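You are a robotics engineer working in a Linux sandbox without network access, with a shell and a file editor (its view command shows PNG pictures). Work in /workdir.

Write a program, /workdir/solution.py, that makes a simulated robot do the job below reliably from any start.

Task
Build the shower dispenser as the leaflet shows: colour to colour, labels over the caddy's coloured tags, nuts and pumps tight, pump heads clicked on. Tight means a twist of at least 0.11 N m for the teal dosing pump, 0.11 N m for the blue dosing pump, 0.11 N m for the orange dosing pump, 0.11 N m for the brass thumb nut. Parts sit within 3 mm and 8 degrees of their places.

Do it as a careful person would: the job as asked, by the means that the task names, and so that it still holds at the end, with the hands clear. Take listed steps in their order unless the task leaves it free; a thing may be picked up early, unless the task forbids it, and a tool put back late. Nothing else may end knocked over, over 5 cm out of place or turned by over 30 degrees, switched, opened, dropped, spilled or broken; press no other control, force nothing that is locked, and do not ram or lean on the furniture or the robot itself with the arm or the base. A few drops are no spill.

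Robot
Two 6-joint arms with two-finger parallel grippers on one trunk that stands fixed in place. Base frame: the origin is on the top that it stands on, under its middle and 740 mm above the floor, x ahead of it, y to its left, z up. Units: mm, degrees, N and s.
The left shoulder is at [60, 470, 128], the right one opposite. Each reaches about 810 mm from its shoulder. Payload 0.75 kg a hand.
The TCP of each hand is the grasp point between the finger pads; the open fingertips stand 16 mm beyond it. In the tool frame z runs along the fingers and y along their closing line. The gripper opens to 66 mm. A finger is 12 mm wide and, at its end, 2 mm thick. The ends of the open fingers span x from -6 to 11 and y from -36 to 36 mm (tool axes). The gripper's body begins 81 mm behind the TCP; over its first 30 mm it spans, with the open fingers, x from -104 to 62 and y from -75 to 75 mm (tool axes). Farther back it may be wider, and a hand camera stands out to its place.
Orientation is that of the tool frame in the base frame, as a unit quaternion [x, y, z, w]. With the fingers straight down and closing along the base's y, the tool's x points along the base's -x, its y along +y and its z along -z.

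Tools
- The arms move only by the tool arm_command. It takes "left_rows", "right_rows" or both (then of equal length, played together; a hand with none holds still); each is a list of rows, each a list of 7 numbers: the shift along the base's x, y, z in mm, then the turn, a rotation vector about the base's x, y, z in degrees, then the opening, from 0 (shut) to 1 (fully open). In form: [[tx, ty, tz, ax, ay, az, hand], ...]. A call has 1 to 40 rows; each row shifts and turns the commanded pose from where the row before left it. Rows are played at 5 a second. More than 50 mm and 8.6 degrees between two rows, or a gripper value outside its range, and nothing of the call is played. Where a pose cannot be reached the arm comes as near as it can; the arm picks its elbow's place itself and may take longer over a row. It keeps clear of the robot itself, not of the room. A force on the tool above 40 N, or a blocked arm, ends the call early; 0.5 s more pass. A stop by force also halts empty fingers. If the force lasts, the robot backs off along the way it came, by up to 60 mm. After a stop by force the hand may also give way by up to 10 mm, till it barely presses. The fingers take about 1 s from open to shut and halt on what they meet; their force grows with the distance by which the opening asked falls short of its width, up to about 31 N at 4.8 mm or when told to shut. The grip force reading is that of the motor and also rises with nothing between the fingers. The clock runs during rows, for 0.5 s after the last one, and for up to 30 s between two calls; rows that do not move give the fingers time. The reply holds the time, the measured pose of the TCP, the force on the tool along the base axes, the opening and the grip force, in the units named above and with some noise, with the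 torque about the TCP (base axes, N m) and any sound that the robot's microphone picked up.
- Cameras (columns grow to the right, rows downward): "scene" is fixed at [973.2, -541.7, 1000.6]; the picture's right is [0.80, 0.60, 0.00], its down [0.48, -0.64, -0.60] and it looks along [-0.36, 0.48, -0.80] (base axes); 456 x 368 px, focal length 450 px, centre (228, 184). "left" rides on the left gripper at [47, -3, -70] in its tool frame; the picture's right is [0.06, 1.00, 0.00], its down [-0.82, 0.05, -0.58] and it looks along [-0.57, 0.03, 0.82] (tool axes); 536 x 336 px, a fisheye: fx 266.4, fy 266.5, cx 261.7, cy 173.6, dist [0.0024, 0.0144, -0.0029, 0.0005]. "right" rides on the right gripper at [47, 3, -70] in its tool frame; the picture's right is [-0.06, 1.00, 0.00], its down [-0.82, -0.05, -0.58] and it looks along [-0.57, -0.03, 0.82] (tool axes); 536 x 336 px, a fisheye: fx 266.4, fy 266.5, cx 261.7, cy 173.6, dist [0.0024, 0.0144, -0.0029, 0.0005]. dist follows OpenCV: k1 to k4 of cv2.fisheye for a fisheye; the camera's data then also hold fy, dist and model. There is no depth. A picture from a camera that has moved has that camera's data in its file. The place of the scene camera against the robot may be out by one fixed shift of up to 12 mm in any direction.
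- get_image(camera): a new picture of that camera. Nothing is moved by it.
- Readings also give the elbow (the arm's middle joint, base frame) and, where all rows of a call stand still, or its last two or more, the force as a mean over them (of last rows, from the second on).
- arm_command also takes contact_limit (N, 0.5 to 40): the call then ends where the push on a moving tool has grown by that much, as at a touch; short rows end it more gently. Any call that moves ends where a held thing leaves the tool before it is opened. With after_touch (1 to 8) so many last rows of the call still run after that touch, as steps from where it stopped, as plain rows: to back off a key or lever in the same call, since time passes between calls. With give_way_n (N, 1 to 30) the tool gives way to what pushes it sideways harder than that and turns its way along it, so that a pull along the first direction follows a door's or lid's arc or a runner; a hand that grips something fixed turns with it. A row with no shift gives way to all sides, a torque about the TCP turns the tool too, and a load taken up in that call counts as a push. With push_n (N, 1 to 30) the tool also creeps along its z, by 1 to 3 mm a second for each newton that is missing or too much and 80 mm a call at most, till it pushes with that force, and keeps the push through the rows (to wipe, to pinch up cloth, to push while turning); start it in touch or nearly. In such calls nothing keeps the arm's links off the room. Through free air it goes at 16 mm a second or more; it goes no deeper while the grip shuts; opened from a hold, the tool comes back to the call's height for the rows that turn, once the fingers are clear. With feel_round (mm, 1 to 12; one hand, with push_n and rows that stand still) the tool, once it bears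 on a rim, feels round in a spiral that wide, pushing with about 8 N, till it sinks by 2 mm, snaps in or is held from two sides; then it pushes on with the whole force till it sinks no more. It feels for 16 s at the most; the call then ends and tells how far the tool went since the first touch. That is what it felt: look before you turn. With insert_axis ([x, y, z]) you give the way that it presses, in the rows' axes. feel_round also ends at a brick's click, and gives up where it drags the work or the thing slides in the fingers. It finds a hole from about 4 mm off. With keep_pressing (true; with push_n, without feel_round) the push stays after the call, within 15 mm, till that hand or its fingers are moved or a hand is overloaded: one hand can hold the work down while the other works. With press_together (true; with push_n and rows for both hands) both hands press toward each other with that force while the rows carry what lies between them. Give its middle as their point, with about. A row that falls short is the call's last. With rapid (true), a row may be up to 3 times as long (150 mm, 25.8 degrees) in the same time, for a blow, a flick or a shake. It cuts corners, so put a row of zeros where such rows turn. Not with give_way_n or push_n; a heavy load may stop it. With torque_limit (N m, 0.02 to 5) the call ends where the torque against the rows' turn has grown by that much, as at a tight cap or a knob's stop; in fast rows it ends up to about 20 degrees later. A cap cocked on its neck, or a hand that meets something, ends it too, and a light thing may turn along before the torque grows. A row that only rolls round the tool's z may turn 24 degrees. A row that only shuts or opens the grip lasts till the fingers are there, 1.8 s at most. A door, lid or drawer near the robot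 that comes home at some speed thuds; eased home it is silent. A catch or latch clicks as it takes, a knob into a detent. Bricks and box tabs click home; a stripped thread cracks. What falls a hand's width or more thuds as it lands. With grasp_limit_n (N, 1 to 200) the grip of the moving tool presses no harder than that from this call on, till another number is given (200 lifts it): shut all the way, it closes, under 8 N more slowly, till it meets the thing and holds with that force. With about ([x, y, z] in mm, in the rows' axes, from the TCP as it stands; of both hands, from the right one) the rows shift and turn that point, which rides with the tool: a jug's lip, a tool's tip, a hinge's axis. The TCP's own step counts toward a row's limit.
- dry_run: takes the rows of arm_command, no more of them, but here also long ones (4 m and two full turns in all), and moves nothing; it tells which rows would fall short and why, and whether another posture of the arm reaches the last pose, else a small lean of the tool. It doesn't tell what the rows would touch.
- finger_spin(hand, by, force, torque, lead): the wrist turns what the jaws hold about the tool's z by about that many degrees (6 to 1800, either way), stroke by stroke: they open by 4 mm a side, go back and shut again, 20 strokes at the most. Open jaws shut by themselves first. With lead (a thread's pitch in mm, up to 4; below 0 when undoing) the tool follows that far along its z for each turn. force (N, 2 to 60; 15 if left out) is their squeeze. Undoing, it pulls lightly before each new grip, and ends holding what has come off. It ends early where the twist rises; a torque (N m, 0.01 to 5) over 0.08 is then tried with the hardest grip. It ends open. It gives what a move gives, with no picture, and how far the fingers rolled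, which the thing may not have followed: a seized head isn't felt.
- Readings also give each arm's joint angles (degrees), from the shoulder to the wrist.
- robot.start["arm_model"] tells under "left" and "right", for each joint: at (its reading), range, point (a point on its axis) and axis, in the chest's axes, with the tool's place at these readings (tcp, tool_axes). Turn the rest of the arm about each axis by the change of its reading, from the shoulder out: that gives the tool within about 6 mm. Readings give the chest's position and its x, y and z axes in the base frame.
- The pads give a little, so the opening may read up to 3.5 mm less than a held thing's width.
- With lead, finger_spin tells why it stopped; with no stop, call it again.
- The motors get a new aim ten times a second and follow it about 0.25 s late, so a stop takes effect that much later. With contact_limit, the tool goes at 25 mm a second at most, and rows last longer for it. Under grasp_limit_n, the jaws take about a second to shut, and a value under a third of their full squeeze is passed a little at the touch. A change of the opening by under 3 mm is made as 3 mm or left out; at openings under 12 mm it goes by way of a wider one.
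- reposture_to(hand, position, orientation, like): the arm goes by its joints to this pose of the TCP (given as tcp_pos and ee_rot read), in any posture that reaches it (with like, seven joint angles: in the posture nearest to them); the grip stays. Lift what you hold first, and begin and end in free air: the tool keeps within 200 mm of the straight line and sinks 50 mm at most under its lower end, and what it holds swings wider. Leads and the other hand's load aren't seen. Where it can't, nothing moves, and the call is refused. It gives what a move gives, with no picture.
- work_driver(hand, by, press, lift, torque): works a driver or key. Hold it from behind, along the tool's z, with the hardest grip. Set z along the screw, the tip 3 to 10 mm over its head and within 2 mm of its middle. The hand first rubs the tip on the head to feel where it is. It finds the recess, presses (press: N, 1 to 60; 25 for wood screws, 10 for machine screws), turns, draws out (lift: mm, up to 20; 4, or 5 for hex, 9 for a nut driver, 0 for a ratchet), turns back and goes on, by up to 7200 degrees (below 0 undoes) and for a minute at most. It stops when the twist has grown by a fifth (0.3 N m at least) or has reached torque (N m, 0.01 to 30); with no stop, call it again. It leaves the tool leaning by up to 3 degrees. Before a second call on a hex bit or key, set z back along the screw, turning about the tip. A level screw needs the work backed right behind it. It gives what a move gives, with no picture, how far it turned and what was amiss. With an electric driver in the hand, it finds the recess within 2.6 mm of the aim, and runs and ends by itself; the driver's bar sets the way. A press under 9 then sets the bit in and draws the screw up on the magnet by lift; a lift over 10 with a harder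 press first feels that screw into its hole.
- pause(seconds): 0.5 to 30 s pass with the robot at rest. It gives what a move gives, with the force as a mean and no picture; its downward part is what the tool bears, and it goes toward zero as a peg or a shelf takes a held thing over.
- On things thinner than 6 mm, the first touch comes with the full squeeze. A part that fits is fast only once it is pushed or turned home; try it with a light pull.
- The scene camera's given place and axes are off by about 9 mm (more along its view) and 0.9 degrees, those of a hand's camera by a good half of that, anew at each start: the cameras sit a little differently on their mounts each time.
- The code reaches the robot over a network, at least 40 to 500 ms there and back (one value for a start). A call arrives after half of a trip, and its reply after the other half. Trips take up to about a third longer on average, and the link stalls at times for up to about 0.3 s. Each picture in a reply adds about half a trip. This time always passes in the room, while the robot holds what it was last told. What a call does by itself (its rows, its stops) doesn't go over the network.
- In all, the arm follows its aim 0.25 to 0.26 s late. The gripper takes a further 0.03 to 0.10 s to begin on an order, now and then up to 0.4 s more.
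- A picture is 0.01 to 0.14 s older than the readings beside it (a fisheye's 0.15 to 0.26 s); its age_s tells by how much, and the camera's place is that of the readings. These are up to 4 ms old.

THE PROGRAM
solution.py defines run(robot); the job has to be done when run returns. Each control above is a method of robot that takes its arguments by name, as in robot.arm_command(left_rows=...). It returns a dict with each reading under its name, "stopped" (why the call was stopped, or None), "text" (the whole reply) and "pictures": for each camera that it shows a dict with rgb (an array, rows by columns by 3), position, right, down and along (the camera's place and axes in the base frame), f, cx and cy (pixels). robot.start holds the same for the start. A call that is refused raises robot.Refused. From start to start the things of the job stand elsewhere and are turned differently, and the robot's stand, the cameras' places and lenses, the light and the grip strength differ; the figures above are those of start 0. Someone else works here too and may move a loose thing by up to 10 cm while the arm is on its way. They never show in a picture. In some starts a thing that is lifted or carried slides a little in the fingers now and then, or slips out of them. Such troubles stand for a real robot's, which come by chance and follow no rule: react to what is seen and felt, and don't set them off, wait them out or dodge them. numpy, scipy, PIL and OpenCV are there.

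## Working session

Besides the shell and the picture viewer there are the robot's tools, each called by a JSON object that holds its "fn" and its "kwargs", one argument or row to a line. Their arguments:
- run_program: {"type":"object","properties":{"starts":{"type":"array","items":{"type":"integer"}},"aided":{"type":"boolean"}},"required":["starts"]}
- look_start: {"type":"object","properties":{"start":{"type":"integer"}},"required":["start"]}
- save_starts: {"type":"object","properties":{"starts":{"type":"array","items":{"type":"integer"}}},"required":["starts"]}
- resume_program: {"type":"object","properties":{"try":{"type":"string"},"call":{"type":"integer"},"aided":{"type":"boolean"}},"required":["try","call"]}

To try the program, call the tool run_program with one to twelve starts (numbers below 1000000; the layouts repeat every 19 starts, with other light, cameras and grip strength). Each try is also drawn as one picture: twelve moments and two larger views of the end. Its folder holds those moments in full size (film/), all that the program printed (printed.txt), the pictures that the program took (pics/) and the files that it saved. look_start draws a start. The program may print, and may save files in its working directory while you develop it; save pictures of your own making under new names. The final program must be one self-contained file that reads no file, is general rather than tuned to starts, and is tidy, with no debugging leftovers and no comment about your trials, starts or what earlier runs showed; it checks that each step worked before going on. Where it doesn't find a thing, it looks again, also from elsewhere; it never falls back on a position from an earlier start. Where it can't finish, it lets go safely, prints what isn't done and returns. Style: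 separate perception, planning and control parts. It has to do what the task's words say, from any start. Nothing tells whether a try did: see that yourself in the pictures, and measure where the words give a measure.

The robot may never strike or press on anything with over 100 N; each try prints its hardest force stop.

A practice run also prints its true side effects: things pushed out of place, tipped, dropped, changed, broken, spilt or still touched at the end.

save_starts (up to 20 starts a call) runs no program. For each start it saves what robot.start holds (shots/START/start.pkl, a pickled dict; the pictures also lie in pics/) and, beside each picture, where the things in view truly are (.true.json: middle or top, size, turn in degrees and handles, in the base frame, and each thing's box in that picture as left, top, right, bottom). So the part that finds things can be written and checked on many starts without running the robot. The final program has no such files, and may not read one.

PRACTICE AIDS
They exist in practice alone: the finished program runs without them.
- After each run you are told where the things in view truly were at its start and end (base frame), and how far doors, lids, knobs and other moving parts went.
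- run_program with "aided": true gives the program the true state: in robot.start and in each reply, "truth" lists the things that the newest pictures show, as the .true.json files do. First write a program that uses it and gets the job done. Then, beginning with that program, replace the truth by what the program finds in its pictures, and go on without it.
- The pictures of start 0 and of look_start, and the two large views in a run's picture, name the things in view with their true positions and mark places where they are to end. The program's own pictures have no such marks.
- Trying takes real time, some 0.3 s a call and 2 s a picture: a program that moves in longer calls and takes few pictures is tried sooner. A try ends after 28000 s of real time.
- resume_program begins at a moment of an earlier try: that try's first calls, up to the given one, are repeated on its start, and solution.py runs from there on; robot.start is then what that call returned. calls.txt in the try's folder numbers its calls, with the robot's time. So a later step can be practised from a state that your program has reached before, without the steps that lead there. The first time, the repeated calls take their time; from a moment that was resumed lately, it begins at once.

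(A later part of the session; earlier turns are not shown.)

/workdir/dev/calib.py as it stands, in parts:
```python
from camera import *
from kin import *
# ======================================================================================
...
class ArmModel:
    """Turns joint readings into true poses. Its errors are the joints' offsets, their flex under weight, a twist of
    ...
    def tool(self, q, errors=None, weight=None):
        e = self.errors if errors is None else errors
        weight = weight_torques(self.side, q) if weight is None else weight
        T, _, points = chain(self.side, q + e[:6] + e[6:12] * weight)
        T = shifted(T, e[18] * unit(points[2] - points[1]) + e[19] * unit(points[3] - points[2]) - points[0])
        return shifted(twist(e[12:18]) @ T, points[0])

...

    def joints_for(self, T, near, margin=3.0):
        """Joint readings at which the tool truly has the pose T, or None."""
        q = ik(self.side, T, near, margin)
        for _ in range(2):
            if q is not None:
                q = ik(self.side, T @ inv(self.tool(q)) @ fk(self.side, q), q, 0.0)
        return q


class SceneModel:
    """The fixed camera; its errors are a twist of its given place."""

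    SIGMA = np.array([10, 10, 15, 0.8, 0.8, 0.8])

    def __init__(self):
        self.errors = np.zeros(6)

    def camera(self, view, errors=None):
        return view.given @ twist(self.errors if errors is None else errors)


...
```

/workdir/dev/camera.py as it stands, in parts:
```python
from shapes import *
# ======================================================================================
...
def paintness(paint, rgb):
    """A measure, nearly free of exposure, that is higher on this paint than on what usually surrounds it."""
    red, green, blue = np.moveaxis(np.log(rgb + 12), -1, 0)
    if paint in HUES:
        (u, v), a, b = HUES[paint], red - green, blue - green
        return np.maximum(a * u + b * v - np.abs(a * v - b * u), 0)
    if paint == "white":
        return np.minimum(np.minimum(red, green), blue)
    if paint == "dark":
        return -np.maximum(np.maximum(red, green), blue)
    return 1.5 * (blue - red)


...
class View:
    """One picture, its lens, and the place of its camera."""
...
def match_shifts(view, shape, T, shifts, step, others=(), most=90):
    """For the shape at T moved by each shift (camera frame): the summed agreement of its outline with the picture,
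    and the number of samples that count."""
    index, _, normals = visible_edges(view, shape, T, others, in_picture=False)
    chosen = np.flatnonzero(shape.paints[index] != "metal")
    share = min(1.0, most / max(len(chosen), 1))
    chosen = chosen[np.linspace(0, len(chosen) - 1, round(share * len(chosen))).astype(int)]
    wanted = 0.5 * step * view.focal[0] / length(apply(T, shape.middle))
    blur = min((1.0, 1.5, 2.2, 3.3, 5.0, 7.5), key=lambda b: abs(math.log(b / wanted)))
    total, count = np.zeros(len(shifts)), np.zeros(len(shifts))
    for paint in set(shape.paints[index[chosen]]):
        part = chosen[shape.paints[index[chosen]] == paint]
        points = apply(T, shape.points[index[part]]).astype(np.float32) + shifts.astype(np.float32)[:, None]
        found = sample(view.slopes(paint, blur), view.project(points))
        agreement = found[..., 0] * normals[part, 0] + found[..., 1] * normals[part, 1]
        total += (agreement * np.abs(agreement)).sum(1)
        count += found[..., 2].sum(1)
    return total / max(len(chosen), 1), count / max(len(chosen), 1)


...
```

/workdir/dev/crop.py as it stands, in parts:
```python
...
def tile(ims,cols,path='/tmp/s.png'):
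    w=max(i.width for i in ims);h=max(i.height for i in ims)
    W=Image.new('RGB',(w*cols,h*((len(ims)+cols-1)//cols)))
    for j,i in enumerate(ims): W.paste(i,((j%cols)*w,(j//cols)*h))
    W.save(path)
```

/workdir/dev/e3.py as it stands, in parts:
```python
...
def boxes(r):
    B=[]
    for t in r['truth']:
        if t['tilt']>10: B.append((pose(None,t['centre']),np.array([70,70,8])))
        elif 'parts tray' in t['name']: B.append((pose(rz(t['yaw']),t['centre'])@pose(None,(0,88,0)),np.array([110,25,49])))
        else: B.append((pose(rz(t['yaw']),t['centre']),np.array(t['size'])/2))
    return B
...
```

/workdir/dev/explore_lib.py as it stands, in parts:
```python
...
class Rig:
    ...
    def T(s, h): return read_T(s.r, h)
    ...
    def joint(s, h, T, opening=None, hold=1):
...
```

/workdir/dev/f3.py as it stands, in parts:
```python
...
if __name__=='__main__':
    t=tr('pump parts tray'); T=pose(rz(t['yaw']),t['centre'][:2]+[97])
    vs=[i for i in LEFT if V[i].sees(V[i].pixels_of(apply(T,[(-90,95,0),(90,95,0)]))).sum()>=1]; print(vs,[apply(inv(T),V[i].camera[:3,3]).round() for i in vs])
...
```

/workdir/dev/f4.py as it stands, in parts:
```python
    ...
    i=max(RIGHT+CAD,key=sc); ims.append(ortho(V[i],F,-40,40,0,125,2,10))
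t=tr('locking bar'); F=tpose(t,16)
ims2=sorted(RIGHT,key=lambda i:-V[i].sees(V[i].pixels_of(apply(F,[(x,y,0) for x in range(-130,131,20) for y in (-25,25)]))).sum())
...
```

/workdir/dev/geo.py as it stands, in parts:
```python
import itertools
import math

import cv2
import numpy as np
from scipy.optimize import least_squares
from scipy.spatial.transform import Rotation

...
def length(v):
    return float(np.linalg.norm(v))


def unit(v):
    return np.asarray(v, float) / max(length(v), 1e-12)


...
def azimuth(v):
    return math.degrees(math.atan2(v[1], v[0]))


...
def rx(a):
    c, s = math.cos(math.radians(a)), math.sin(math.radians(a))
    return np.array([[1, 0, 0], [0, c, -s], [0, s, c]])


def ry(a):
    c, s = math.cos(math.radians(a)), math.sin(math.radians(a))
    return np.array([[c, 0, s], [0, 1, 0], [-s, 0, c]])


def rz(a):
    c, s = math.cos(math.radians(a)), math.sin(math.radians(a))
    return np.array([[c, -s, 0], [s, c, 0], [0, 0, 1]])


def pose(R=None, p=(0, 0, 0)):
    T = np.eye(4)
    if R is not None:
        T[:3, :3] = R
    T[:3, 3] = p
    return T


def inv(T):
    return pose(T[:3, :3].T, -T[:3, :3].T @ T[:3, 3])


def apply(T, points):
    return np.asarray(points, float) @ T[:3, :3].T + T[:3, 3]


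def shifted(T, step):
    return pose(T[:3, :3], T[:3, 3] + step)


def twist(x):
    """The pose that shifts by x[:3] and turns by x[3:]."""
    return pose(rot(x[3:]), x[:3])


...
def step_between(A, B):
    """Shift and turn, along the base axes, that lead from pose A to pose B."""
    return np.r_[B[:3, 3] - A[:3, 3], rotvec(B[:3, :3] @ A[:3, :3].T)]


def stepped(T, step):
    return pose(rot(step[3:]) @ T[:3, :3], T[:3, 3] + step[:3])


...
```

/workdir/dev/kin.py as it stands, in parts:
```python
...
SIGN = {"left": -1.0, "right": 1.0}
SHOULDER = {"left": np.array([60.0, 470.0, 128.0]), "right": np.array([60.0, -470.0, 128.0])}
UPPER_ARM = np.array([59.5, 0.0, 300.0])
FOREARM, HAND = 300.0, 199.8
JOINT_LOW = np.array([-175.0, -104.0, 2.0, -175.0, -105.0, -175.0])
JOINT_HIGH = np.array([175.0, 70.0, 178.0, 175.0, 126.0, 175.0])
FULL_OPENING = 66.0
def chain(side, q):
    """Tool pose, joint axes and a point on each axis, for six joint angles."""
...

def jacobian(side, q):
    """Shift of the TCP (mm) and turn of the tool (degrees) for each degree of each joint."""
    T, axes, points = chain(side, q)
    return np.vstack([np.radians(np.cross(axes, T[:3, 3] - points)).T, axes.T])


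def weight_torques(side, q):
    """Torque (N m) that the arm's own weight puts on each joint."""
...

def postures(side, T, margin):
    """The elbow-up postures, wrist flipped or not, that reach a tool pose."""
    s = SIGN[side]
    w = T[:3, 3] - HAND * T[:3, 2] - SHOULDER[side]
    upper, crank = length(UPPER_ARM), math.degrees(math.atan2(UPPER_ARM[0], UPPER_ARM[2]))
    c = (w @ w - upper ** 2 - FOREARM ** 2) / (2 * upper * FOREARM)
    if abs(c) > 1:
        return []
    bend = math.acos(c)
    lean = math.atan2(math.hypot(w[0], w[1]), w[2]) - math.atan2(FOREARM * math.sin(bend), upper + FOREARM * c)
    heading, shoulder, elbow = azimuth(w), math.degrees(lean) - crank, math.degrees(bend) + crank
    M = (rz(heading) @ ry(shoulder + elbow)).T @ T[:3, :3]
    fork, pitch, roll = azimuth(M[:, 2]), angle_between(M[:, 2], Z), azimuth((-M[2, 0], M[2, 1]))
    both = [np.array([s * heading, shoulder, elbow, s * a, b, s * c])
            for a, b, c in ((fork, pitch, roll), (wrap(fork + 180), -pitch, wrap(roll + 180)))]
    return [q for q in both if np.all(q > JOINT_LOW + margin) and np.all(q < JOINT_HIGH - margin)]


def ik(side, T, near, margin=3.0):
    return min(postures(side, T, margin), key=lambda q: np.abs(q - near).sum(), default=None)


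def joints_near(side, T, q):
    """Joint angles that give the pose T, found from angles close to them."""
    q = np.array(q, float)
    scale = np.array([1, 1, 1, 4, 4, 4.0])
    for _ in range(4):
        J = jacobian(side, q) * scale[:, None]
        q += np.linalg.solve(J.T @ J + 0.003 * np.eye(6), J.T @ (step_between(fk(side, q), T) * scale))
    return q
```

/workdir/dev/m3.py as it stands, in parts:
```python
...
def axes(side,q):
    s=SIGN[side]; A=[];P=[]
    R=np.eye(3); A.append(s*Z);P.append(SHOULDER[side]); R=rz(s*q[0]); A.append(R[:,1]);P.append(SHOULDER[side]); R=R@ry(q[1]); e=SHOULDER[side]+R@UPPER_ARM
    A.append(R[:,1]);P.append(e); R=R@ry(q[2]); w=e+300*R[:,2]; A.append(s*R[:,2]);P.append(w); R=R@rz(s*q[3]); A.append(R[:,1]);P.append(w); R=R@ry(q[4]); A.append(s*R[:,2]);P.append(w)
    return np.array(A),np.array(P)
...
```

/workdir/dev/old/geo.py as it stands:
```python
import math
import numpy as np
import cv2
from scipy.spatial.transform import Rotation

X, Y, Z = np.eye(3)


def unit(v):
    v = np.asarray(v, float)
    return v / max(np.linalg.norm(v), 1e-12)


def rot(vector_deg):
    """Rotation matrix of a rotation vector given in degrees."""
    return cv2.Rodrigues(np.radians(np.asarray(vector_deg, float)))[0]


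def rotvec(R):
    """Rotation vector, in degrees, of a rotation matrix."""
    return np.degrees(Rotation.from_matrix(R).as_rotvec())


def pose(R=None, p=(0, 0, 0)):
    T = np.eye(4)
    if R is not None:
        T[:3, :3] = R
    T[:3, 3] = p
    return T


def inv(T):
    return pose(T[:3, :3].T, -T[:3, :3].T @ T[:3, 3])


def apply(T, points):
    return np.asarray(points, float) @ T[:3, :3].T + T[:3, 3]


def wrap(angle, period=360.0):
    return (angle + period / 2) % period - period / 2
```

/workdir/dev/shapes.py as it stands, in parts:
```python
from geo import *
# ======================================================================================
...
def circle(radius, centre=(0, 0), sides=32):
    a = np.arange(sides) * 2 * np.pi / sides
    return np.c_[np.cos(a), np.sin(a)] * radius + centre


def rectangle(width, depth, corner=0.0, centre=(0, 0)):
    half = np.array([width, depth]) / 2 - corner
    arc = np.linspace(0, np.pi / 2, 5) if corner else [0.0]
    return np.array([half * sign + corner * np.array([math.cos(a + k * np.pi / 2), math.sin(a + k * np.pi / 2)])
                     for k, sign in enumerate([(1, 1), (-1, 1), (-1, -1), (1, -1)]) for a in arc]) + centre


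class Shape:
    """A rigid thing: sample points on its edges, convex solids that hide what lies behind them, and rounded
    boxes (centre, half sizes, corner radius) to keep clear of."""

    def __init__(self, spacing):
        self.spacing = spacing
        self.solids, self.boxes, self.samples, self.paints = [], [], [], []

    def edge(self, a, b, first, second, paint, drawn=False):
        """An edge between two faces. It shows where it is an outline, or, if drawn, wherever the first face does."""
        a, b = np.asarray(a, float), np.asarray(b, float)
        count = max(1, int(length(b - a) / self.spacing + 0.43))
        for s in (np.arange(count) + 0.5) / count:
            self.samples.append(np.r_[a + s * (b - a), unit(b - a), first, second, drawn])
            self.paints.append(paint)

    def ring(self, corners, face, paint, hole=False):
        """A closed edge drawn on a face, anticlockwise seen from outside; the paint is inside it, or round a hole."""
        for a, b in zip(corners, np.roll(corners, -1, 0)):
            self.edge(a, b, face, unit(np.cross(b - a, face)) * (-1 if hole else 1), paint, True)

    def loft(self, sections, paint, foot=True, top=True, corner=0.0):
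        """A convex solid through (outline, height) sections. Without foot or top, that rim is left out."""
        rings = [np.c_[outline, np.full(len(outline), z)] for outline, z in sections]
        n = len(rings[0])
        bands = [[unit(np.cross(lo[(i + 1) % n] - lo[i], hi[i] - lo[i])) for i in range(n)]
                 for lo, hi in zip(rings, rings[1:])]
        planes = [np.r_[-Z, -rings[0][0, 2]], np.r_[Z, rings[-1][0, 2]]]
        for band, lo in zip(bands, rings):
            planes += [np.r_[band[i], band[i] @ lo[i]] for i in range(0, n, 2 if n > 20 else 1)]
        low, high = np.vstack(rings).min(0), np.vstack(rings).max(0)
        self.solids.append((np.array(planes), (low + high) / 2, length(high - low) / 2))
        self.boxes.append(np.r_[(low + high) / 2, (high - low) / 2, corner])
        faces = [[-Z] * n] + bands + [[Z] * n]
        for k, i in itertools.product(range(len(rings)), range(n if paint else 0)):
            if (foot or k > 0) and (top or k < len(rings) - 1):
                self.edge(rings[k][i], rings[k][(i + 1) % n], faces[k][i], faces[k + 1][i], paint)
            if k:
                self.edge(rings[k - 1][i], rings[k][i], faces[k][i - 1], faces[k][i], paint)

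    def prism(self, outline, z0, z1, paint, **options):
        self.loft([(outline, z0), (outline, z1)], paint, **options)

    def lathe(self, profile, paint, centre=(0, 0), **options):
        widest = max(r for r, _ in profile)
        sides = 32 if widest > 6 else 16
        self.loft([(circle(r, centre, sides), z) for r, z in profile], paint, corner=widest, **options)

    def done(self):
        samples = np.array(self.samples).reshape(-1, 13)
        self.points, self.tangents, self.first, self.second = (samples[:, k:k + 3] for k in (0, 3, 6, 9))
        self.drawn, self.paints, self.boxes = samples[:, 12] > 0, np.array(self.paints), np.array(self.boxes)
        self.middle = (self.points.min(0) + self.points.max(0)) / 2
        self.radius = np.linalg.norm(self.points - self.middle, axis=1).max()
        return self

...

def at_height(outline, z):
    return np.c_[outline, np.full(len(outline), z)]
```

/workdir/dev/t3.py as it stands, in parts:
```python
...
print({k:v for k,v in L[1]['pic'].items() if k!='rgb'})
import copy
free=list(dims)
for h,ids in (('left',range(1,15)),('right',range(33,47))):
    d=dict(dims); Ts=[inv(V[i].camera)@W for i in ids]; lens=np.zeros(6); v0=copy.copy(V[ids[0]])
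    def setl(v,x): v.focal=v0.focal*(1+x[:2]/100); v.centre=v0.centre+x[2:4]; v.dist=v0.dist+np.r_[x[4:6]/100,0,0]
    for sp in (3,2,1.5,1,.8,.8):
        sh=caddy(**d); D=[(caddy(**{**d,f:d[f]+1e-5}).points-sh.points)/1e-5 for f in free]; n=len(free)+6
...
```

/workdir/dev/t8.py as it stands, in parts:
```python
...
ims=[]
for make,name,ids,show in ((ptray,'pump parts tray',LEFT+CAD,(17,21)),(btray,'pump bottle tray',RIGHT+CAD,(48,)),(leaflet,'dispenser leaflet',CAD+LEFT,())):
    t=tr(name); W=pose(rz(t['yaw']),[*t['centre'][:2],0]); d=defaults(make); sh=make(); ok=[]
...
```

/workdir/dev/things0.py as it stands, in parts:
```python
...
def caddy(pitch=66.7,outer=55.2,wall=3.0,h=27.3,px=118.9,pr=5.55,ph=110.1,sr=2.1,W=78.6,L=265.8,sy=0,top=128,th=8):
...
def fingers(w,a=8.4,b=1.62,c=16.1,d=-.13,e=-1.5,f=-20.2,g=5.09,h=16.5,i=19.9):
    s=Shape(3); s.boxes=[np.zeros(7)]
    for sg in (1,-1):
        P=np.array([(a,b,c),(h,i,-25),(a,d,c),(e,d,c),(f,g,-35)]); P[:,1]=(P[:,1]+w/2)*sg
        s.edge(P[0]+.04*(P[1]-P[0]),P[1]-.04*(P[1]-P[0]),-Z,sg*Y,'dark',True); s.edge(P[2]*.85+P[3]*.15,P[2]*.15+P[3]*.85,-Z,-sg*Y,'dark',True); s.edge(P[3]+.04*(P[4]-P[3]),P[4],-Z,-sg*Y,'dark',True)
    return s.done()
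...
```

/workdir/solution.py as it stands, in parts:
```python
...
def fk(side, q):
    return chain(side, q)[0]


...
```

```bash
cd /workdir/dev && python - <<'E'
import re
s=open('kin.py').read()
a=s.index('def postures'); b=s.index('def joints_near')
s=s[:a]+'''def ik(side, T):
    """Joint angles for a tool pose, with the elbow up and the wrist not flipped; None if it is out of reach."""
    s = SIGN[side]
    w = T[:3, 3] - HAND * T[:3, 2] - SHOULDER[side]
    upper, crank = length(UPPER_ARM), math.degrees(math.atan2(UPPER_ARM[0], UPPER_ARM[2]))
    c = (w @ w - upper ** 2 - FOREARM ** 2) / (2 * upper * FOREARM)
    if abs(c) > 1:
        return None
    bend = math.acos(c)
    lean = math.atan2(math.hypot(w[0], w[1]), w[2]) - math.atan2(FOREARM * math.sin(bend), upper + FOREARM * c)
    heading, shoulder, elbow = azimuth(w), math.degrees(lean) - crank, math.degrees(bend) + crank
    M = (rz(heading) @ ry(shoulder + elbow)).T @ T[:3, :3]
    return np.array([s * heading, shoulder, elbow, s * azimuth(M[:, 2]),
                     math.degrees(math.acos(np.clip(M[2, 2], -1, 1))), s * azimuth((-M[2, 0], M[2, 1]))])


def within_limits(q, margin=0.0):
    return q is not None and bool(np.all(q > JOINT_LOW + margin) and np.all(q < JOINT_HIGH - margin))


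'''+s[b:]
s=s.replace('''JOINT_LOW = np.array([-175.0, -104.0, 2.0, -175.0, -105.0, -175.0])
JOINT_HIGH = np.array([175.0, 70.0, 178.0, 175.0, 126.0, 175.0])''','''JOINT_LOW = np.array([-150.0, -90.0, 17.0, -125.0, 9.0, -173.0])
JOINT_HIGH = np.array([150.0, 69.0, 160.0, 125.0, 122.0, 173.0])''')
s=s.replace('''    return np.vstack([np.radians(np.cross(axes, T[:3, 3] - points)).T, axes.T])''','''    return np.vstack([np.radians(np.cross(axes, apply(T, point) - points)).T, axes.T])''')
s=s.replace('''def jacobian(side, q):
    """Shift of the TCP (mm) and turn of the tool (degrees) for each degree of each joint."""''','''def jacobian(side, q, point=(0, 0, 0)):
    """Shift of a point on the tool (mm) and turn of the tool (degrees) for each degree of each joint."""''')
open('kin.py','w').write(s)

s=open('calib.py').read()
a=s.index('    def joints_for'); b=s.index('class SceneModel')
s=s[:a]+'''    def joints_for(self, T, exact=True):
        """Joint readings at which the tool truly has the pose T; None if it is out of reach."""
        shoulder = SHOULDER[self.side]
        q = ik(self.side, shifted(inv(twist(self.errors[12:18])) @ shifted(T, -shoulder), shoulder))
        if q is not None:
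            q -= self.errors[:6]
        for _ in range(2 if exact and within_limits(q) else 0):
            q += np.linalg.solve(jacobian(self.side, q), step_between(self.tool(q), T))
        return q if within_limits(q) else None


'''+s[b:]
s=s.replace('from camera import *\nfrom kin import *','from camera import *')
open('calib.py','w').write(s)

s=open('shapes.py').read()
s=s.replace('from geo import *','from kin import *')
s=s.replace('''    def loft(self, sections, paint, foot=True, top=True, corner=0.0):
        """A convex solid through (outline, height) sections. Without foot or top, that rim is left out."""''','''    def loft(self, sections, paint, foot=True, top=True, corner=0.0, solid=True):
        """A convex body through (outline, height) sections. Without foot or top, that rim is left out."""''')
s=s.replace('''        self.solids.append((np.array(planes), (low + high) / 2, length(high - low) / 2))
        self.boxes.append(np.r_[(low + high) / 2, (high - low) / 2, corner])
''','''        if solid:
            self.solids.append((np.array(planes), (low + high) / 2, length(high - low) / 2))
            self.boxes.append(np.r_[(low + high) / 2, (high - low) / 2, corner])
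''')
s=s.replace('''    def done(self):''','''    def add(self, other, offset):
        self.samples += [row + np.r_[offset, np.zeros(10)] for row in other.samples]
        self.paints += list(other.paints)
        self.solids += [(np.c_[planes[:, :3], planes[:, 3] + planes[:, :3] @ offset], centre + offset, radius)
                        for planes, centre, radius in other.solids]

    def done(self):''')
s=s[:s.index('def at_height')].rstrip()+'\n'
s=s.replace('class Shape:','''def at_height(outline, z):
    return np.c_[outline, np.full(len(outline), z)]


class Shape:''').replace("rings = [np.c_[outline, np.full(len(outline), z)] for outline, z in sections]","rings = [at_height(outline, z) for outline, z in sections]")
open('shapes.py','w').write(s)

s=open('camera.py').read()
s=s.replace('from shapes import *','from things import *')
s=s.replace('''    if paint == "dark":''','''    if paint in ("dark", "metal"):''')
s=s.replace('''    chosen = np.flatnonzero(shape.paints[index] != "metal")
    share = min(1.0, most / max(len(chosen), 1))
    chosen = chosen[np.linspace(0, len(chosen) - 1, round(share * len(chosen))).astype(int)]
''','''    chosen = np.linspace(0, len(index) - 1, min(most, len(index))).astype(int)
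''')
open('camera.py','w').write(s)
E
cat > things.py <<'E'
from shapes import *
# The caddy's frame has x along its length and the tags towards -y; labels and nozzles also face their part's -y.

COLOURS = ("teal", "blue", "orange")
SOCKETS, STUDS = (-66.7, 0.0, 66.7), (-118.9, 118.9)
SOCKET_WIDTH, SOCKET_FLOOR, SOCKET_TOP = 55.2, 8.0, 27.3
BAR_SEAT, BAR_TOP, STUD_TOP, NECK_TOP = 110.0, 116.0, 128.0, 130.0
TUBE_LENGTH, STEM_TOP, TRAY_FLOOR = 86.2, 38.4, 4.0


def caddy_shape():
    s, wall = Shape(5), 3.0
    s.prism(rectangle(265.8, 78.6), 0, SOCKET_FLOOR, "grey", foot=False)
    for x in SOCKETS:
        for sign in (-1, 1):
            out = sign * (SOCKET_WIDTH - wall) / 2
            s.prism(rectangle(SOCKET_WIDTH, wall, 0, (x, out)), SOCKET_FLOOR, SOCKET_TOP, None)
            s.prism(rectangle(wall, SOCKET_WIDTH, 0, (x + out, 0)), SOCKET_FLOOR, SOCKET_TOP, None)
        for size, sign in ((SOCKET_WIDTH, 1), (SOCKET_WIDTH - 2 * wall, -1)):
            corners = rectangle(size, size, 0, (x, 0))
            for a, b in zip(corners, np.roll(corners, -1, 0)):
                face = sign * unit(np.cross(np.r_[b - a, 0], Z))
                s.edge(np.r_[a, SOCKET_TOP], np.r_[b, SOCKET_TOP], Z, face, "dark")
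                s.edge(np.r_[a, SOCKET_FLOOR], np.r_[b, SOCKET_FLOOR], face, -Z, "dark")
    for x in STUDS:
        s.lathe([(5.55, SOCKET_FLOOR), (5.55, BAR_SEAT)], "metal", (x, 0), foot=False)
        s.lathe([(2.3, BAR_SEAT), (2.3, STUD_TOP)], "metal", (x, 0), foot=False)
    return s.done()


def bottle_shape(paint):
    s = Shape(4)
    s.loft([(rectangle(44.2, 44.2, 6.7), 0), (rectangle(48, 48, 8.6), 1.9), (rectangle(48, 48, 8.6), 96),
            (rectangle(42.4, 42.4, 8.6), 100)], paint, corner=8.6)
    s.lathe([(12, 100), (12, 122)], paint, foot=False)
    s.ring(at_height(circle(8.5), 122), Z, "dark")
    return s.done()


def bar_shape(paint):
    s = Shape(5)
    s.prism(rectangle(263.5, 44), 0, 6, None)
    s.ring(at_height(rectangle(263.5, 44), 6), Z, paint)
    for x in SOCKETS:
        s.ring(at_height(circle(13.8, (x, 0), 24), 6), Z, paint, hole=True)
    for x in STUDS:
        s.ring(at_height(circle(4, (x, 0), 12), 6), Z, paint, hole=True)
    return s.done()


def nut_shape(paint):
    s = Shape(2.5)
    s.lathe([(11.4, 0), (12.8, 1.4), (12.8, 14.5), (11.3, 16)], paint)
    return s.done()


def pump_shape(paint):
    s = Shape(3)
    s.lathe([(16.2, 0), (16.2, 17.2), (14.8, 18.6)], paint)
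    s.lathe([(5.9, 18.6), (5.9, 29.7)], "white", foot=False)
    s.lathe([(3.4, 29.7), (3.4, STEM_TOP)], "white", foot=False)
    s.lathe([(2.15, -20.9), (6.4, -16.6), (6.4, 0)], "white", foot=False, top=False)
    s.lathe([(2.15, -TUBE_LENGTH), (2.15, -20.9)], "white", top=False)
    return s.done()


def head_shape(paint):
    s = Shape(2.5)
    s.lathe([(11.5, 0), (11.5, 16.3), (9.8, 18)], paint)
    s.prism(rectangle(7.3, 22.7, 0, (0, -20.35)), 11.2, 15.7, paint)
    return s.done()


def tray_shape(depth, rack):
    s, width, rim = Shape(10), 237.0, 4.0
    s.prism(rectangle(width, depth, 10), 0, 12.7, "grey", solid=False)
    s.prism(rectangle(width, depth), 0, TRAY_FLOOR, None)
    for sign in (-1, 1):
        s.prism(rectangle(width, rim, 0, (0, sign * (depth - rim) / 2)), 0, 13, None)
        s.prism(rectangle(rim, depth, 0, (sign * (width - rim) / 2, 0)), 0, 13, None)
        if rack:
            s.prism(rectangle(rim, 40, 0, (sign * 98, 95)), 0, 93, None)
    if rack:
        s.prism(rectangle(200, 40, 0, (0, 95)), 93, 97, "grey")
    return s.done()


def leaflet_shape():
    s, width, foot, top = Shape(12), 427.0, np.array([-93.0, 0.0]), np.array([57.0, 266.0])
    board = np.array([(-width / 2, *foot), (width / 2, *foot), (width / 2, *top), (-width / 2, *top)])
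    s.ring(board, unit(np.cross(board[1] - board[0], board[2] - board[1])), "white")
    for k in range(14):
        (y, z), back = foot + (top - foot) * k / 14, 100.0
        s.prism(rectangle(width, back - y, 0, (0, (back + y) / 2)), z, z + top[1] / 14, None)
    s.solids = s.solids[::3]
    return s.done()


FINGER = np.array([
    # z, then from and to along x, then from and to along y, counted from the pad's face
    (15.4, -1.5, 8.6, 0, 1.6), (-25.6, -15.5, 16.7, 3, 20), (-45, -24, 29, 4, 33), (-81, -36, 29, 8, 50)])


def finger_shape(opening):
    """The fingers in the tool's frame, with the edges that the hand's own camera sees against the room."""
    s = Shape(3)
    for sign in (-1, 1):
        sections = [(rectangle(x1 - x0, y1 - y0, 0, ((x0 + x1) / 2, sign * (opening + y0 + y1) / 2)), z)
                    for z, x0, x1, y0, y1 in FINGER[::-1]]
        for pair in zip(sections, sections[1:]):
            s.loft(pair, None)
        for a, b, out in (((9, 2.3, 13.8), (16.3, 19.3, -24), 1), ((7.1, 0, 15.4), (0, 0, 15.4), -1),
                          ((-2.1, 0.15, 13.4), (-17.3, 3.74, -35.6), -1)):
            a, b = ((np.array(p) + Y * opening / 2) * (1, sign, 1) for p in (a, b))
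            s.edge(a, b, -Z, out * sign * Y, "dark", drawn=True)
    return s.done()


# ======================================================================================
# The things of the job
# ======================================================================================


class Kind:
    """What the parts of one sort share.
    heart: the middle of the coloured body, with its radius as bulk;
    period: the turn about z after which a part serves equally well (0 for a round one), looks: after which its
    outline is the same; rests: (turn, height of the heart, period of the heading) for each way that it can lie;
    grips: (height, width, step of the headings, cost) of the places where it can be taken."""

    def __init__(self, build, heart, bulk, period, looks, rests, grips):
        self.build, self.heart, self.bulk = build, heart * Z, bulk
        self.period, self.looks, self.rests, self.grips = period, looks, rests, grips


UPRIGHT, LYING = np.eye(3), ry(-90)
BOTTLE = Kind(bottle_shape, 55, 28, 360, 90, [(UPRIGHT, 55, 90), (LYING, 24, 360)],
              [(113, 24, 15, 0), (82, 48, 90, 6)])
BAR = Kind(bar_shape, 3, 22, 180, 180, [(UPRIGHT, 15, 180), (UPRIGHT, 3, 180)], [(3, 44, 180, 0)])
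NUT = Kind(nut_shape, 8, 12, 0, 0, [(UPRIGHT, 8, 0), (LYING, 12.8, 180)], [(9.5, 25.6, 15, 0)])
PUMP = Kind(pump_shape, 9, 15, 0, 0, [(ry(-90 + tilt), 16.5, 360) for tilt in (0, 14, -14, 26)],
            [(9.5, 32.4, 15, 0)])
HEAD = Kind(head_shape, 9, 11, 360, 360,
            [(UPRIGHT, 9, 360), (rx(180), 9, 360), (LYING @ rz(-14), 11.5, 360), (LYING @ rz(194), 11.5, 360)],
            [(11, 23, 15, 0)])


class Thing:
    """A thing, where it was last seen (T) and, once it is fitted, where it sits in the caddy's frame (seat)."""

    def __init__(self, name, shape, kind=None, paint=None):
        self.name, self.shape, self.kind, self.paint = name, shape, kind, paint
        self.T = self.seat = None


class World:
    def __init__(self):
        def part(name, kind, paint):
            return Thing(name, kind.build(paint), kind, paint)

        self.caddy, self.leaflet = Thing("caddy", caddy_shape()), Thing("leaflet", leaflet_shape())
        self.trays = [Thing("parts tray", tray_shape(266, True)), Thing("bottle tray", tray_shape(278, False))]
        self.bottles = [part(f"{c} bottle", BOTTLE, c) for c in COLOURS]
        self.bar = part("locking bar", BAR, "metal")
        self.nuts = [part(f"{which} nut", NUT, "brass") for which in ("first", "second")]
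        self.pumps = [part(f"{c} pump", PUMP, c) for c in COLOURS]
        self.heads = [part(f"{c} pump head", HEAD, c) for c in COLOURS]
        self.parts = self.bottles + [self.bar] + self.pumps + self.heads + self.nuts
        self.socket = {}

    def things(self, *without):
        return [t for t in [self.caddy, self.leaflet] + self.trays + self.parts if t.T is not None and t not in without]

    def placed(self, *without):
        return [(t.shape, t.T) for t in self.things(*without)]

    def fitted(self):
        return [t for t in self.parts if t.seat is not None]

    def assembly(self, *without):
        """The shape of the caddy with all that is fitted to it."""
        whole = Shape(5)
        whole.add(self.caddy.shape, np.zeros(3))
        for part in self.fitted():
            if part not in without:
                whole.add(part.shape, part.seat)
        return whole.done()

    def put_caddy(self, T):
        self.caddy.T = T
        for part in self.fitted():
            part.T = T @ pose(p=part.seat)

    def floor(self, point):
        inside = [np.all(np.abs(apply(inv(t.T), point)[:2]) < t.shape.boxes[0, 3:5]) for t in self.trays if t.T is not None]
        return TRAY_FLOOR * any(inside)

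    def resting(self, kind, rest, point, heading):
        """The pose of a part that lies in this way with its heart over the point."""
        R, height, _ = rest
        heart = (point[0], point[1], self.floor(point) + height)
        return pose(rz(heading) @ R, heart) @ pose(p=-kind.heart)
E
python -c "
from things import *
w=World(); print([(t.name,len(t.shape.points)) for t in w.parts+[w.caddy,w.leaflet]+w.trays]); print(len(finger_shape(66).points))"
```

```text
[('teal bottle', 908), ('blue bottle', 908), ('orange bottle', 908), ('locking bar', 220), ('teal pump', 1088), ('blue pump', 1088), ('orange pump', 1088), ('teal pump head', 376), ('blue pump head', 376), ('orange pump head', 376), ('first nut', 352), ('second nut', 352), ('caddy', 1482), ('leaflet', 122), ('parts tray', 340), ('bottle tray', 244)]
66
```

```bash
cd /workdir/dev && python - <<'E'
s=open('geo.py').read()
s=s.replace('import itertools\nimport math\n','import copy\nimport functools\nimport itertools\nimport math\nimport time\n').replace('from scipy.optimize import least_squares\n','')
s=s.replace('''# ======================================================================================
# Geometry''','''class Setback(Exception):
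    """A step did not go as planned."""


# ======================================================================================
# Geometry''')
open('geo.py','w').write(s)
E
cat > control.py <<'E'
from plan import *
# ======================================================================================
# Control
# ======================================================================================


class Arm:
    """Moves one arm to true poses. A joint comes to rest short of its aim by its friction, and sags under weight,
    so the aim is led by that much; slack is where in its band of friction each joint stands now."""

    FRICTION = np.array([0.33, 0.78, 0.5, 0.15, 0.15, 0.35])
    SAG = np.array([0.0, 0.18, 0.15, 0.7, 0.9, 0.0])
    LEAST_STEP = np.array([0.25, 0.25, 0.25, 0.0, 0.0, 0.0])

    def __init__(self, robot, side):
        self.robot, self.side = robot, side
        self.model = ArmModel(side, inv(self.read(robot.start)) @ View(robot.start["pictures"][side]).given)
        self.slack, self.opening = np.zeros(6), FULL_OPENING
        self.load = self.grip = None

    def read(self, reply):
        side = self.side
        T = pose(Rotation.from_quat(reply[f"{side}_ee_rot"]).as_matrix(), reply[f"{side}_tcp_pos"])
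        self.q = joints_near(side, T, np.delete(reply[f"{side}_joint angles"], 2))
        self.width = reply[f"{side}_gripper_width"]
        return T

    def tool(self):
        return self.model.tool(self.q)

    def aim(self, q, slack):
        return fk(self.side, q - self.SAG * weight_torques(self.side, q) + slack)

    def play(self, steps, **options):
        """Plays steps of the commanded pose, and returns why they were stopped, if so."""
        rows = []
        for step in steps:
            pieces = math.ceil(max(length(step[:3]) / 49, length(step[3:]) / 8.5, 1))
            rows += [[*(step / pieces).tolist(), self.opening / FULL_OPENING]] * pieces
        for first in range(0, len(rows), 40):
            reply = self.robot.arm_command(**{f"{self.side}_rows": rows[first:first + 40]}, **options)
            self.read(reply)
            if reply["stopped"]:
                return reply["stopped"]
        return None

    def paced(self, way, pace):
        """Joint angles, row by row, along a way; no row is longer than pace, and the ends are eased."""
        dense = [self.q]
        for q in way:
            dense += list(np.linspace(dense[-1], q, 2 + int(np.abs(q - dense[-1]).max() / 3))[1:])
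        steps = [step_between(fk(self.side, a), fk(self.side, b)) for a, b in zip(dense, dense[1:])]
        effort = np.cumsum([0] + [max(length(s[:3]) / pace, length(s[3:]) / min(pace, 7.5), 1e-6) for s in steps])
        marks = np.cumsum([1.0] if effort[-1] < 0.4 else [0.6] + [1.0] * int(effort[-1]) + [0.5, 0.2])
        return np.array([np.interp(marks / marks[-1] * effort[-1], effort, joint) for joint in np.array(dense).T]).T

    def follow(self, way, pace=40.0, touch=None):
        """Goes through joint waypoints. With touch (N), it stops at such a push and tells whether it did."""
        aims, slack, last, run = [self.aim(self.q, self.slack)], self.slack, self.q, np.zeros(6)
        for k, q in enumerate(self.paced(way, pace)):
            move = q - last
            run = np.where(move * run < 0, 0, run) + move
            slack = np.where(np.abs(run) > 0.02, np.sign(run) * self.FRICTION, slack)
            aims += [self.aim(last, (self.slack + 3 * slack) / 4)] * (k == 0) + [self.aim(q, slack)]
            last = q
        steps = [step_between(a, b) for a, b in zip(aims, aims[1:])] + [np.zeros(6)]
        stopped = self.play(steps, **({"contact_limit": touch} if touch else {}))
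        self.slack = np.clip(slack + last - self.q, np.where(run > 0.6, self.FRICTION - 0.1, -self.FRICTION),
                             np.where(run < -0.6, 0.1 - self.FRICTION, self.FRICTION))
        if stopped:
            self.slack = np.zeros(6)
            if not touch:
                raise Setback(f"the {self.side} arm was stopped: {stopped}")
        return bool(stopped)

    def line(self, *poses, pace=15.0, touch=None):
        """Moves the tool along straight lines through true poses."""
        way, last = [], self.tool()
        for T in poses:
            step = step_between(last, T)
            count = 1 + int(max(length(step[:3]) / 12, length(step[3:]) / 4))
            way += [self.model.joints_for(stepped(last, step * (k + 1) / count)) for k in range(count)]
            last = T
        if any(q is None for q in way):
            raise Setback(f"the {self.side} arm cannot reach along that line")
        return self.follow(way, pace, touch)

    def settle(self, T, point=(0, 0, 0), tolerance=0.5):
        """Brings a point of the tool over the place that it has in the pose T. The large joints cannot take very
        small steps, so the wrist makes up for those."""
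        goal = self.model.joints_for(T)
        if goal is None:
            raise Setback(f"the {self.side} arm cannot reach that pose")
        for _ in range(5):
            now = self.tool()
            miss, turn = apply(T, point) - apply(now, point), step_between(now, T)[3:]
            if length(miss[:2]) < tolerance and abs(miss[2]) < 2.5 and abs(turn[2]) < tolerance and length(turn) < 1.3:
                break
            steep = length(miss) > 2.5 or length(turn) > 1.3
            q = np.where(np.abs(goal - self.q) > (self.LEAST_STEP if steep else 1.6 * self.LEAST_STEP), goal, self.q)
            then = self.model.tool(q)
            left = np.r_[(apply(T, point) - apply(then, point))[:2], step_between(then, T)[5]]
            J = jacobian(self.side, q, point)[[0, 1, 5], 3:]
            q[3:] += np.linalg.solve(J.T @ J + 0.03 * np.eye(3), J.T @ left)
            self.follow([q], 8.0)

    def set_fingers(self, opening, **options):
        self.opening = float(np.clip(opening, 0, FULL_OPENING))
        stopped = self.play([np.zeros(6)] * 2, **options)
        if stopped:
            self.slack = np.zeros(6)

    def spin(self, angle, **options):
        reply = self.robot.finger_spin(hand=self.side, by=angle, **options)
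        self.read(reply)
        self.opening, self.slack = self.width, np.zeros(6)
        return reply
E
cat > plan.py <<'E'
from eyes import *
# ======================================================================================
# Planning
# ======================================================================================

BODY = np.array(
    [(x, y, -103, 22) for x in (-23, 23) for y in (-53, -27, 0, 27, 53)]
    + [(x, y, -84, 3) for x in (-42, 0, 42) for y in (-72, -36, 36, 72)]
    + [(47, 0, -76, 18), (42, 0, -105, 22), (0, 0, -145, 45), (0, 0, -200, 48), (-55, 0, -103, 22)]
    + [(-82, y, z, 22) for y in (-6, 6) for z in (-103, -120)] + [(-100, y, -85, 4) for y in (-21, 21)], float)


@functools.lru_cache(None)
def finger_spheres(opening):
    """Small spheres (centre and radius, tool frame) over the surface of the fingers."""
    spheres = []
    for z in (15.5, 10, 4, -4, -14, -26, -40, -55, -70):
        x0, x1, y0, y1 = (np.interp(-z, -FINGER[:, 0], FINGER[:, k]) for k in (1, 2, 3, 4))
        radius = np.interp(z, (-70, 0, 16), (4, 1, 0.5))
        spheres += [(x, sign * (opening / 2 + y), z, radius) for sign in (-1, 1) for x in np.linspace(x0 - 1, x1 + 1, 3)
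                    for y in (y0 + radius, y1)]
    return np.array(spheres)


@functools.lru_cache(None)
def shape_spheres(shape):
    _, first = np.unique(np.round(shape.points / 9), axis=0, return_index=True)
    return np.c_[shape.points[first], np.ones(len(first))]


def moved(T, spheres):
    return np.c_[apply(T, spheres[:, :3]), spheres[:, 3]]


class Room:
    """The table and some placed shapes, to keep clear of."""

    FAR = 25.0

    def __init__(self, placed, table=0.0):
        boxes = np.vstack([shape.boxes for shape, _ in placed])
        self.axes = np.vstack([np.tile(T[:3, :3], (len(shape.boxes), 1, 1)) for shape, T in placed])
        self.centres = np.vstack([apply(T, shape.boxes[:, :3]) for shape, T in placed])
        self.half, self.corner, self.table = boxes[:, 3:6], boxes[:, 6:], table

    def distances(self, points, near=slice(None)):
        """Distance of each point (columns) from each box (rows)."""
        out = np.abs((points - self.centres[near, None]) @ self.axes[near]) - self.half[near, None]
        corner = self.corner[near]
        a, b = out[..., 0] + corner, out[..., 1] + corner
        flat = np.hypot(np.maximum(a, 0), np.maximum(b, 0)) + np.minimum(np.maximum(a, b), 0) - corner
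        return np.hypot(np.maximum(flat, 0), np.maximum(out[..., 2], 0)) + np.minimum(np.maximum(flat, out[..., 2]), 0)

    def gap(self, spheres):
        points, radii = spheres[:, :3], spheres[:, 3]
        middle = points.mean(0)
        near = self.distances(middle[None])[:, 0] < (np.linalg.norm(points - middle, axis=1) + radii).max() + self.FAR
        least = min(self.FAR, (points[:, 2] - radii).min() - self.table)
        return min(least, (self.distances(points, near) - radii).min()) if near.any() else least

    def hand_gap(self, T, opening):
        return min(self.gap(moved(T, finger_spheres(round(opening)))), self.gap(moved(T, BODY)) - 3)

    def arm_gap(self, side, q, T, opening):
        """Clearance of the hand and the forearm, from the room and from each other."""
        elbow, wrist = chain(side, q)[2][2:4]
        forearm = np.c_[np.linspace(wrist, elbow, 7), np.full(7, 42.0)]
        block = np.linalg.norm(forearm[1:, :3] - apply(T, (-82, 0, -120)), axis=1).min() - 60
        return min(self.hand_gap(T, opening), self.gap(forearm), block)


def strain(q):
    """A cost for postures near the ends of the joints' ranges, the stretched arm or the straight wrist."""
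    low, high = np.array([-150, -90, 36, -65, 30, -150]), np.array([150, 62, 160, 65, 105, 150])
    return float(np.maximum(np.maximum(low - q, q - high), 0) @ (1, 1, 0.7, 0.2, 0.6, 0.4))


def route(arm, room, goal):
    """Joint waypoints that take the arm, with its load, clear of the room to the goal; it rises from the shoulder
    as far as that needs."""
    def measure(q):
        T = arm.model.tool(q)
        load = room.gap(moved(T @ arm.grip, shape_spheres(arm.load.shape))) if arm.load else room.FAR
        return min(room.arm_gap(arm.side, q, T, arm.width), load), T[:3, 3]

    ends, up = [measure(arm.q), measure(goal)], np.eye(6)[1]

    @functools.lru_cache(None)
    def shortfall(a, b):
        worst = 0.0
        for q in np.linspace(a, b, 2 + int((np.abs(np.subtract(a, b)) / (2, 2, 3, 5, 4, 8)).max())):
            gap, place = measure(q)
            worst = max(worst, min([18] + [g - 1 + 0.2 * length(place - p) for g, p in ends]) - gap)
            if worst > 12:
                break
        return worst

    best, rises = (12, None), (0, 6, 13, 22, 34)
    for first, second in sorted(itertools.product(rises, rises), key=sum):
        way = [arm.q, arm.q - first * up, goal - second * up, goal]
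        worst = max(shortfall(tuple(a), tuple(b)) for a, b in zip(way, way[1:]))
        if worst < best[0]:
            best = worst, way[1:]
        if worst <= 0:
            break
    if best[1] is None:
        raise Setback(f"no clear way for the {arm.side} arm")
    return best[1]


def viewpoint(arm, room, target, distance, outward, sideways, roll):
    """Joint angles from which the hand's camera sees a target just over the fingertips, as near as may be to the
    wanted leans of the tool (away from the shoulder, and across) and its roll. None if there are none."""
    mount = arm.model.mount()
    ahead = apply(mount, distance * unit((0, -0.27, 1)))
    heading = azimuth(target - SHOULDER[arm.side])
    for more, farther in sorted(itertools.product((0, 8, 16, 24, 34, 45, -10, -20), (0, 40, 90)),
                                key=lambda m: abs(m[0]) + m[1] / 3):
        R = rz(heading) @ ry(-outward - more) @ rx(sideways) @ ry(180) @ rz(roll)
        T = pose(R, target - R @ (ahead + farther * unit(ahead - mount[:3, 3])))
        q = arm.model.joints_for(T, exact=False)
        if within_limits(q, 5) and room.arm_gap(arm.side, q, T, arm.width) > 20:
            return q
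    return None
E
```

```text
(no output)
```

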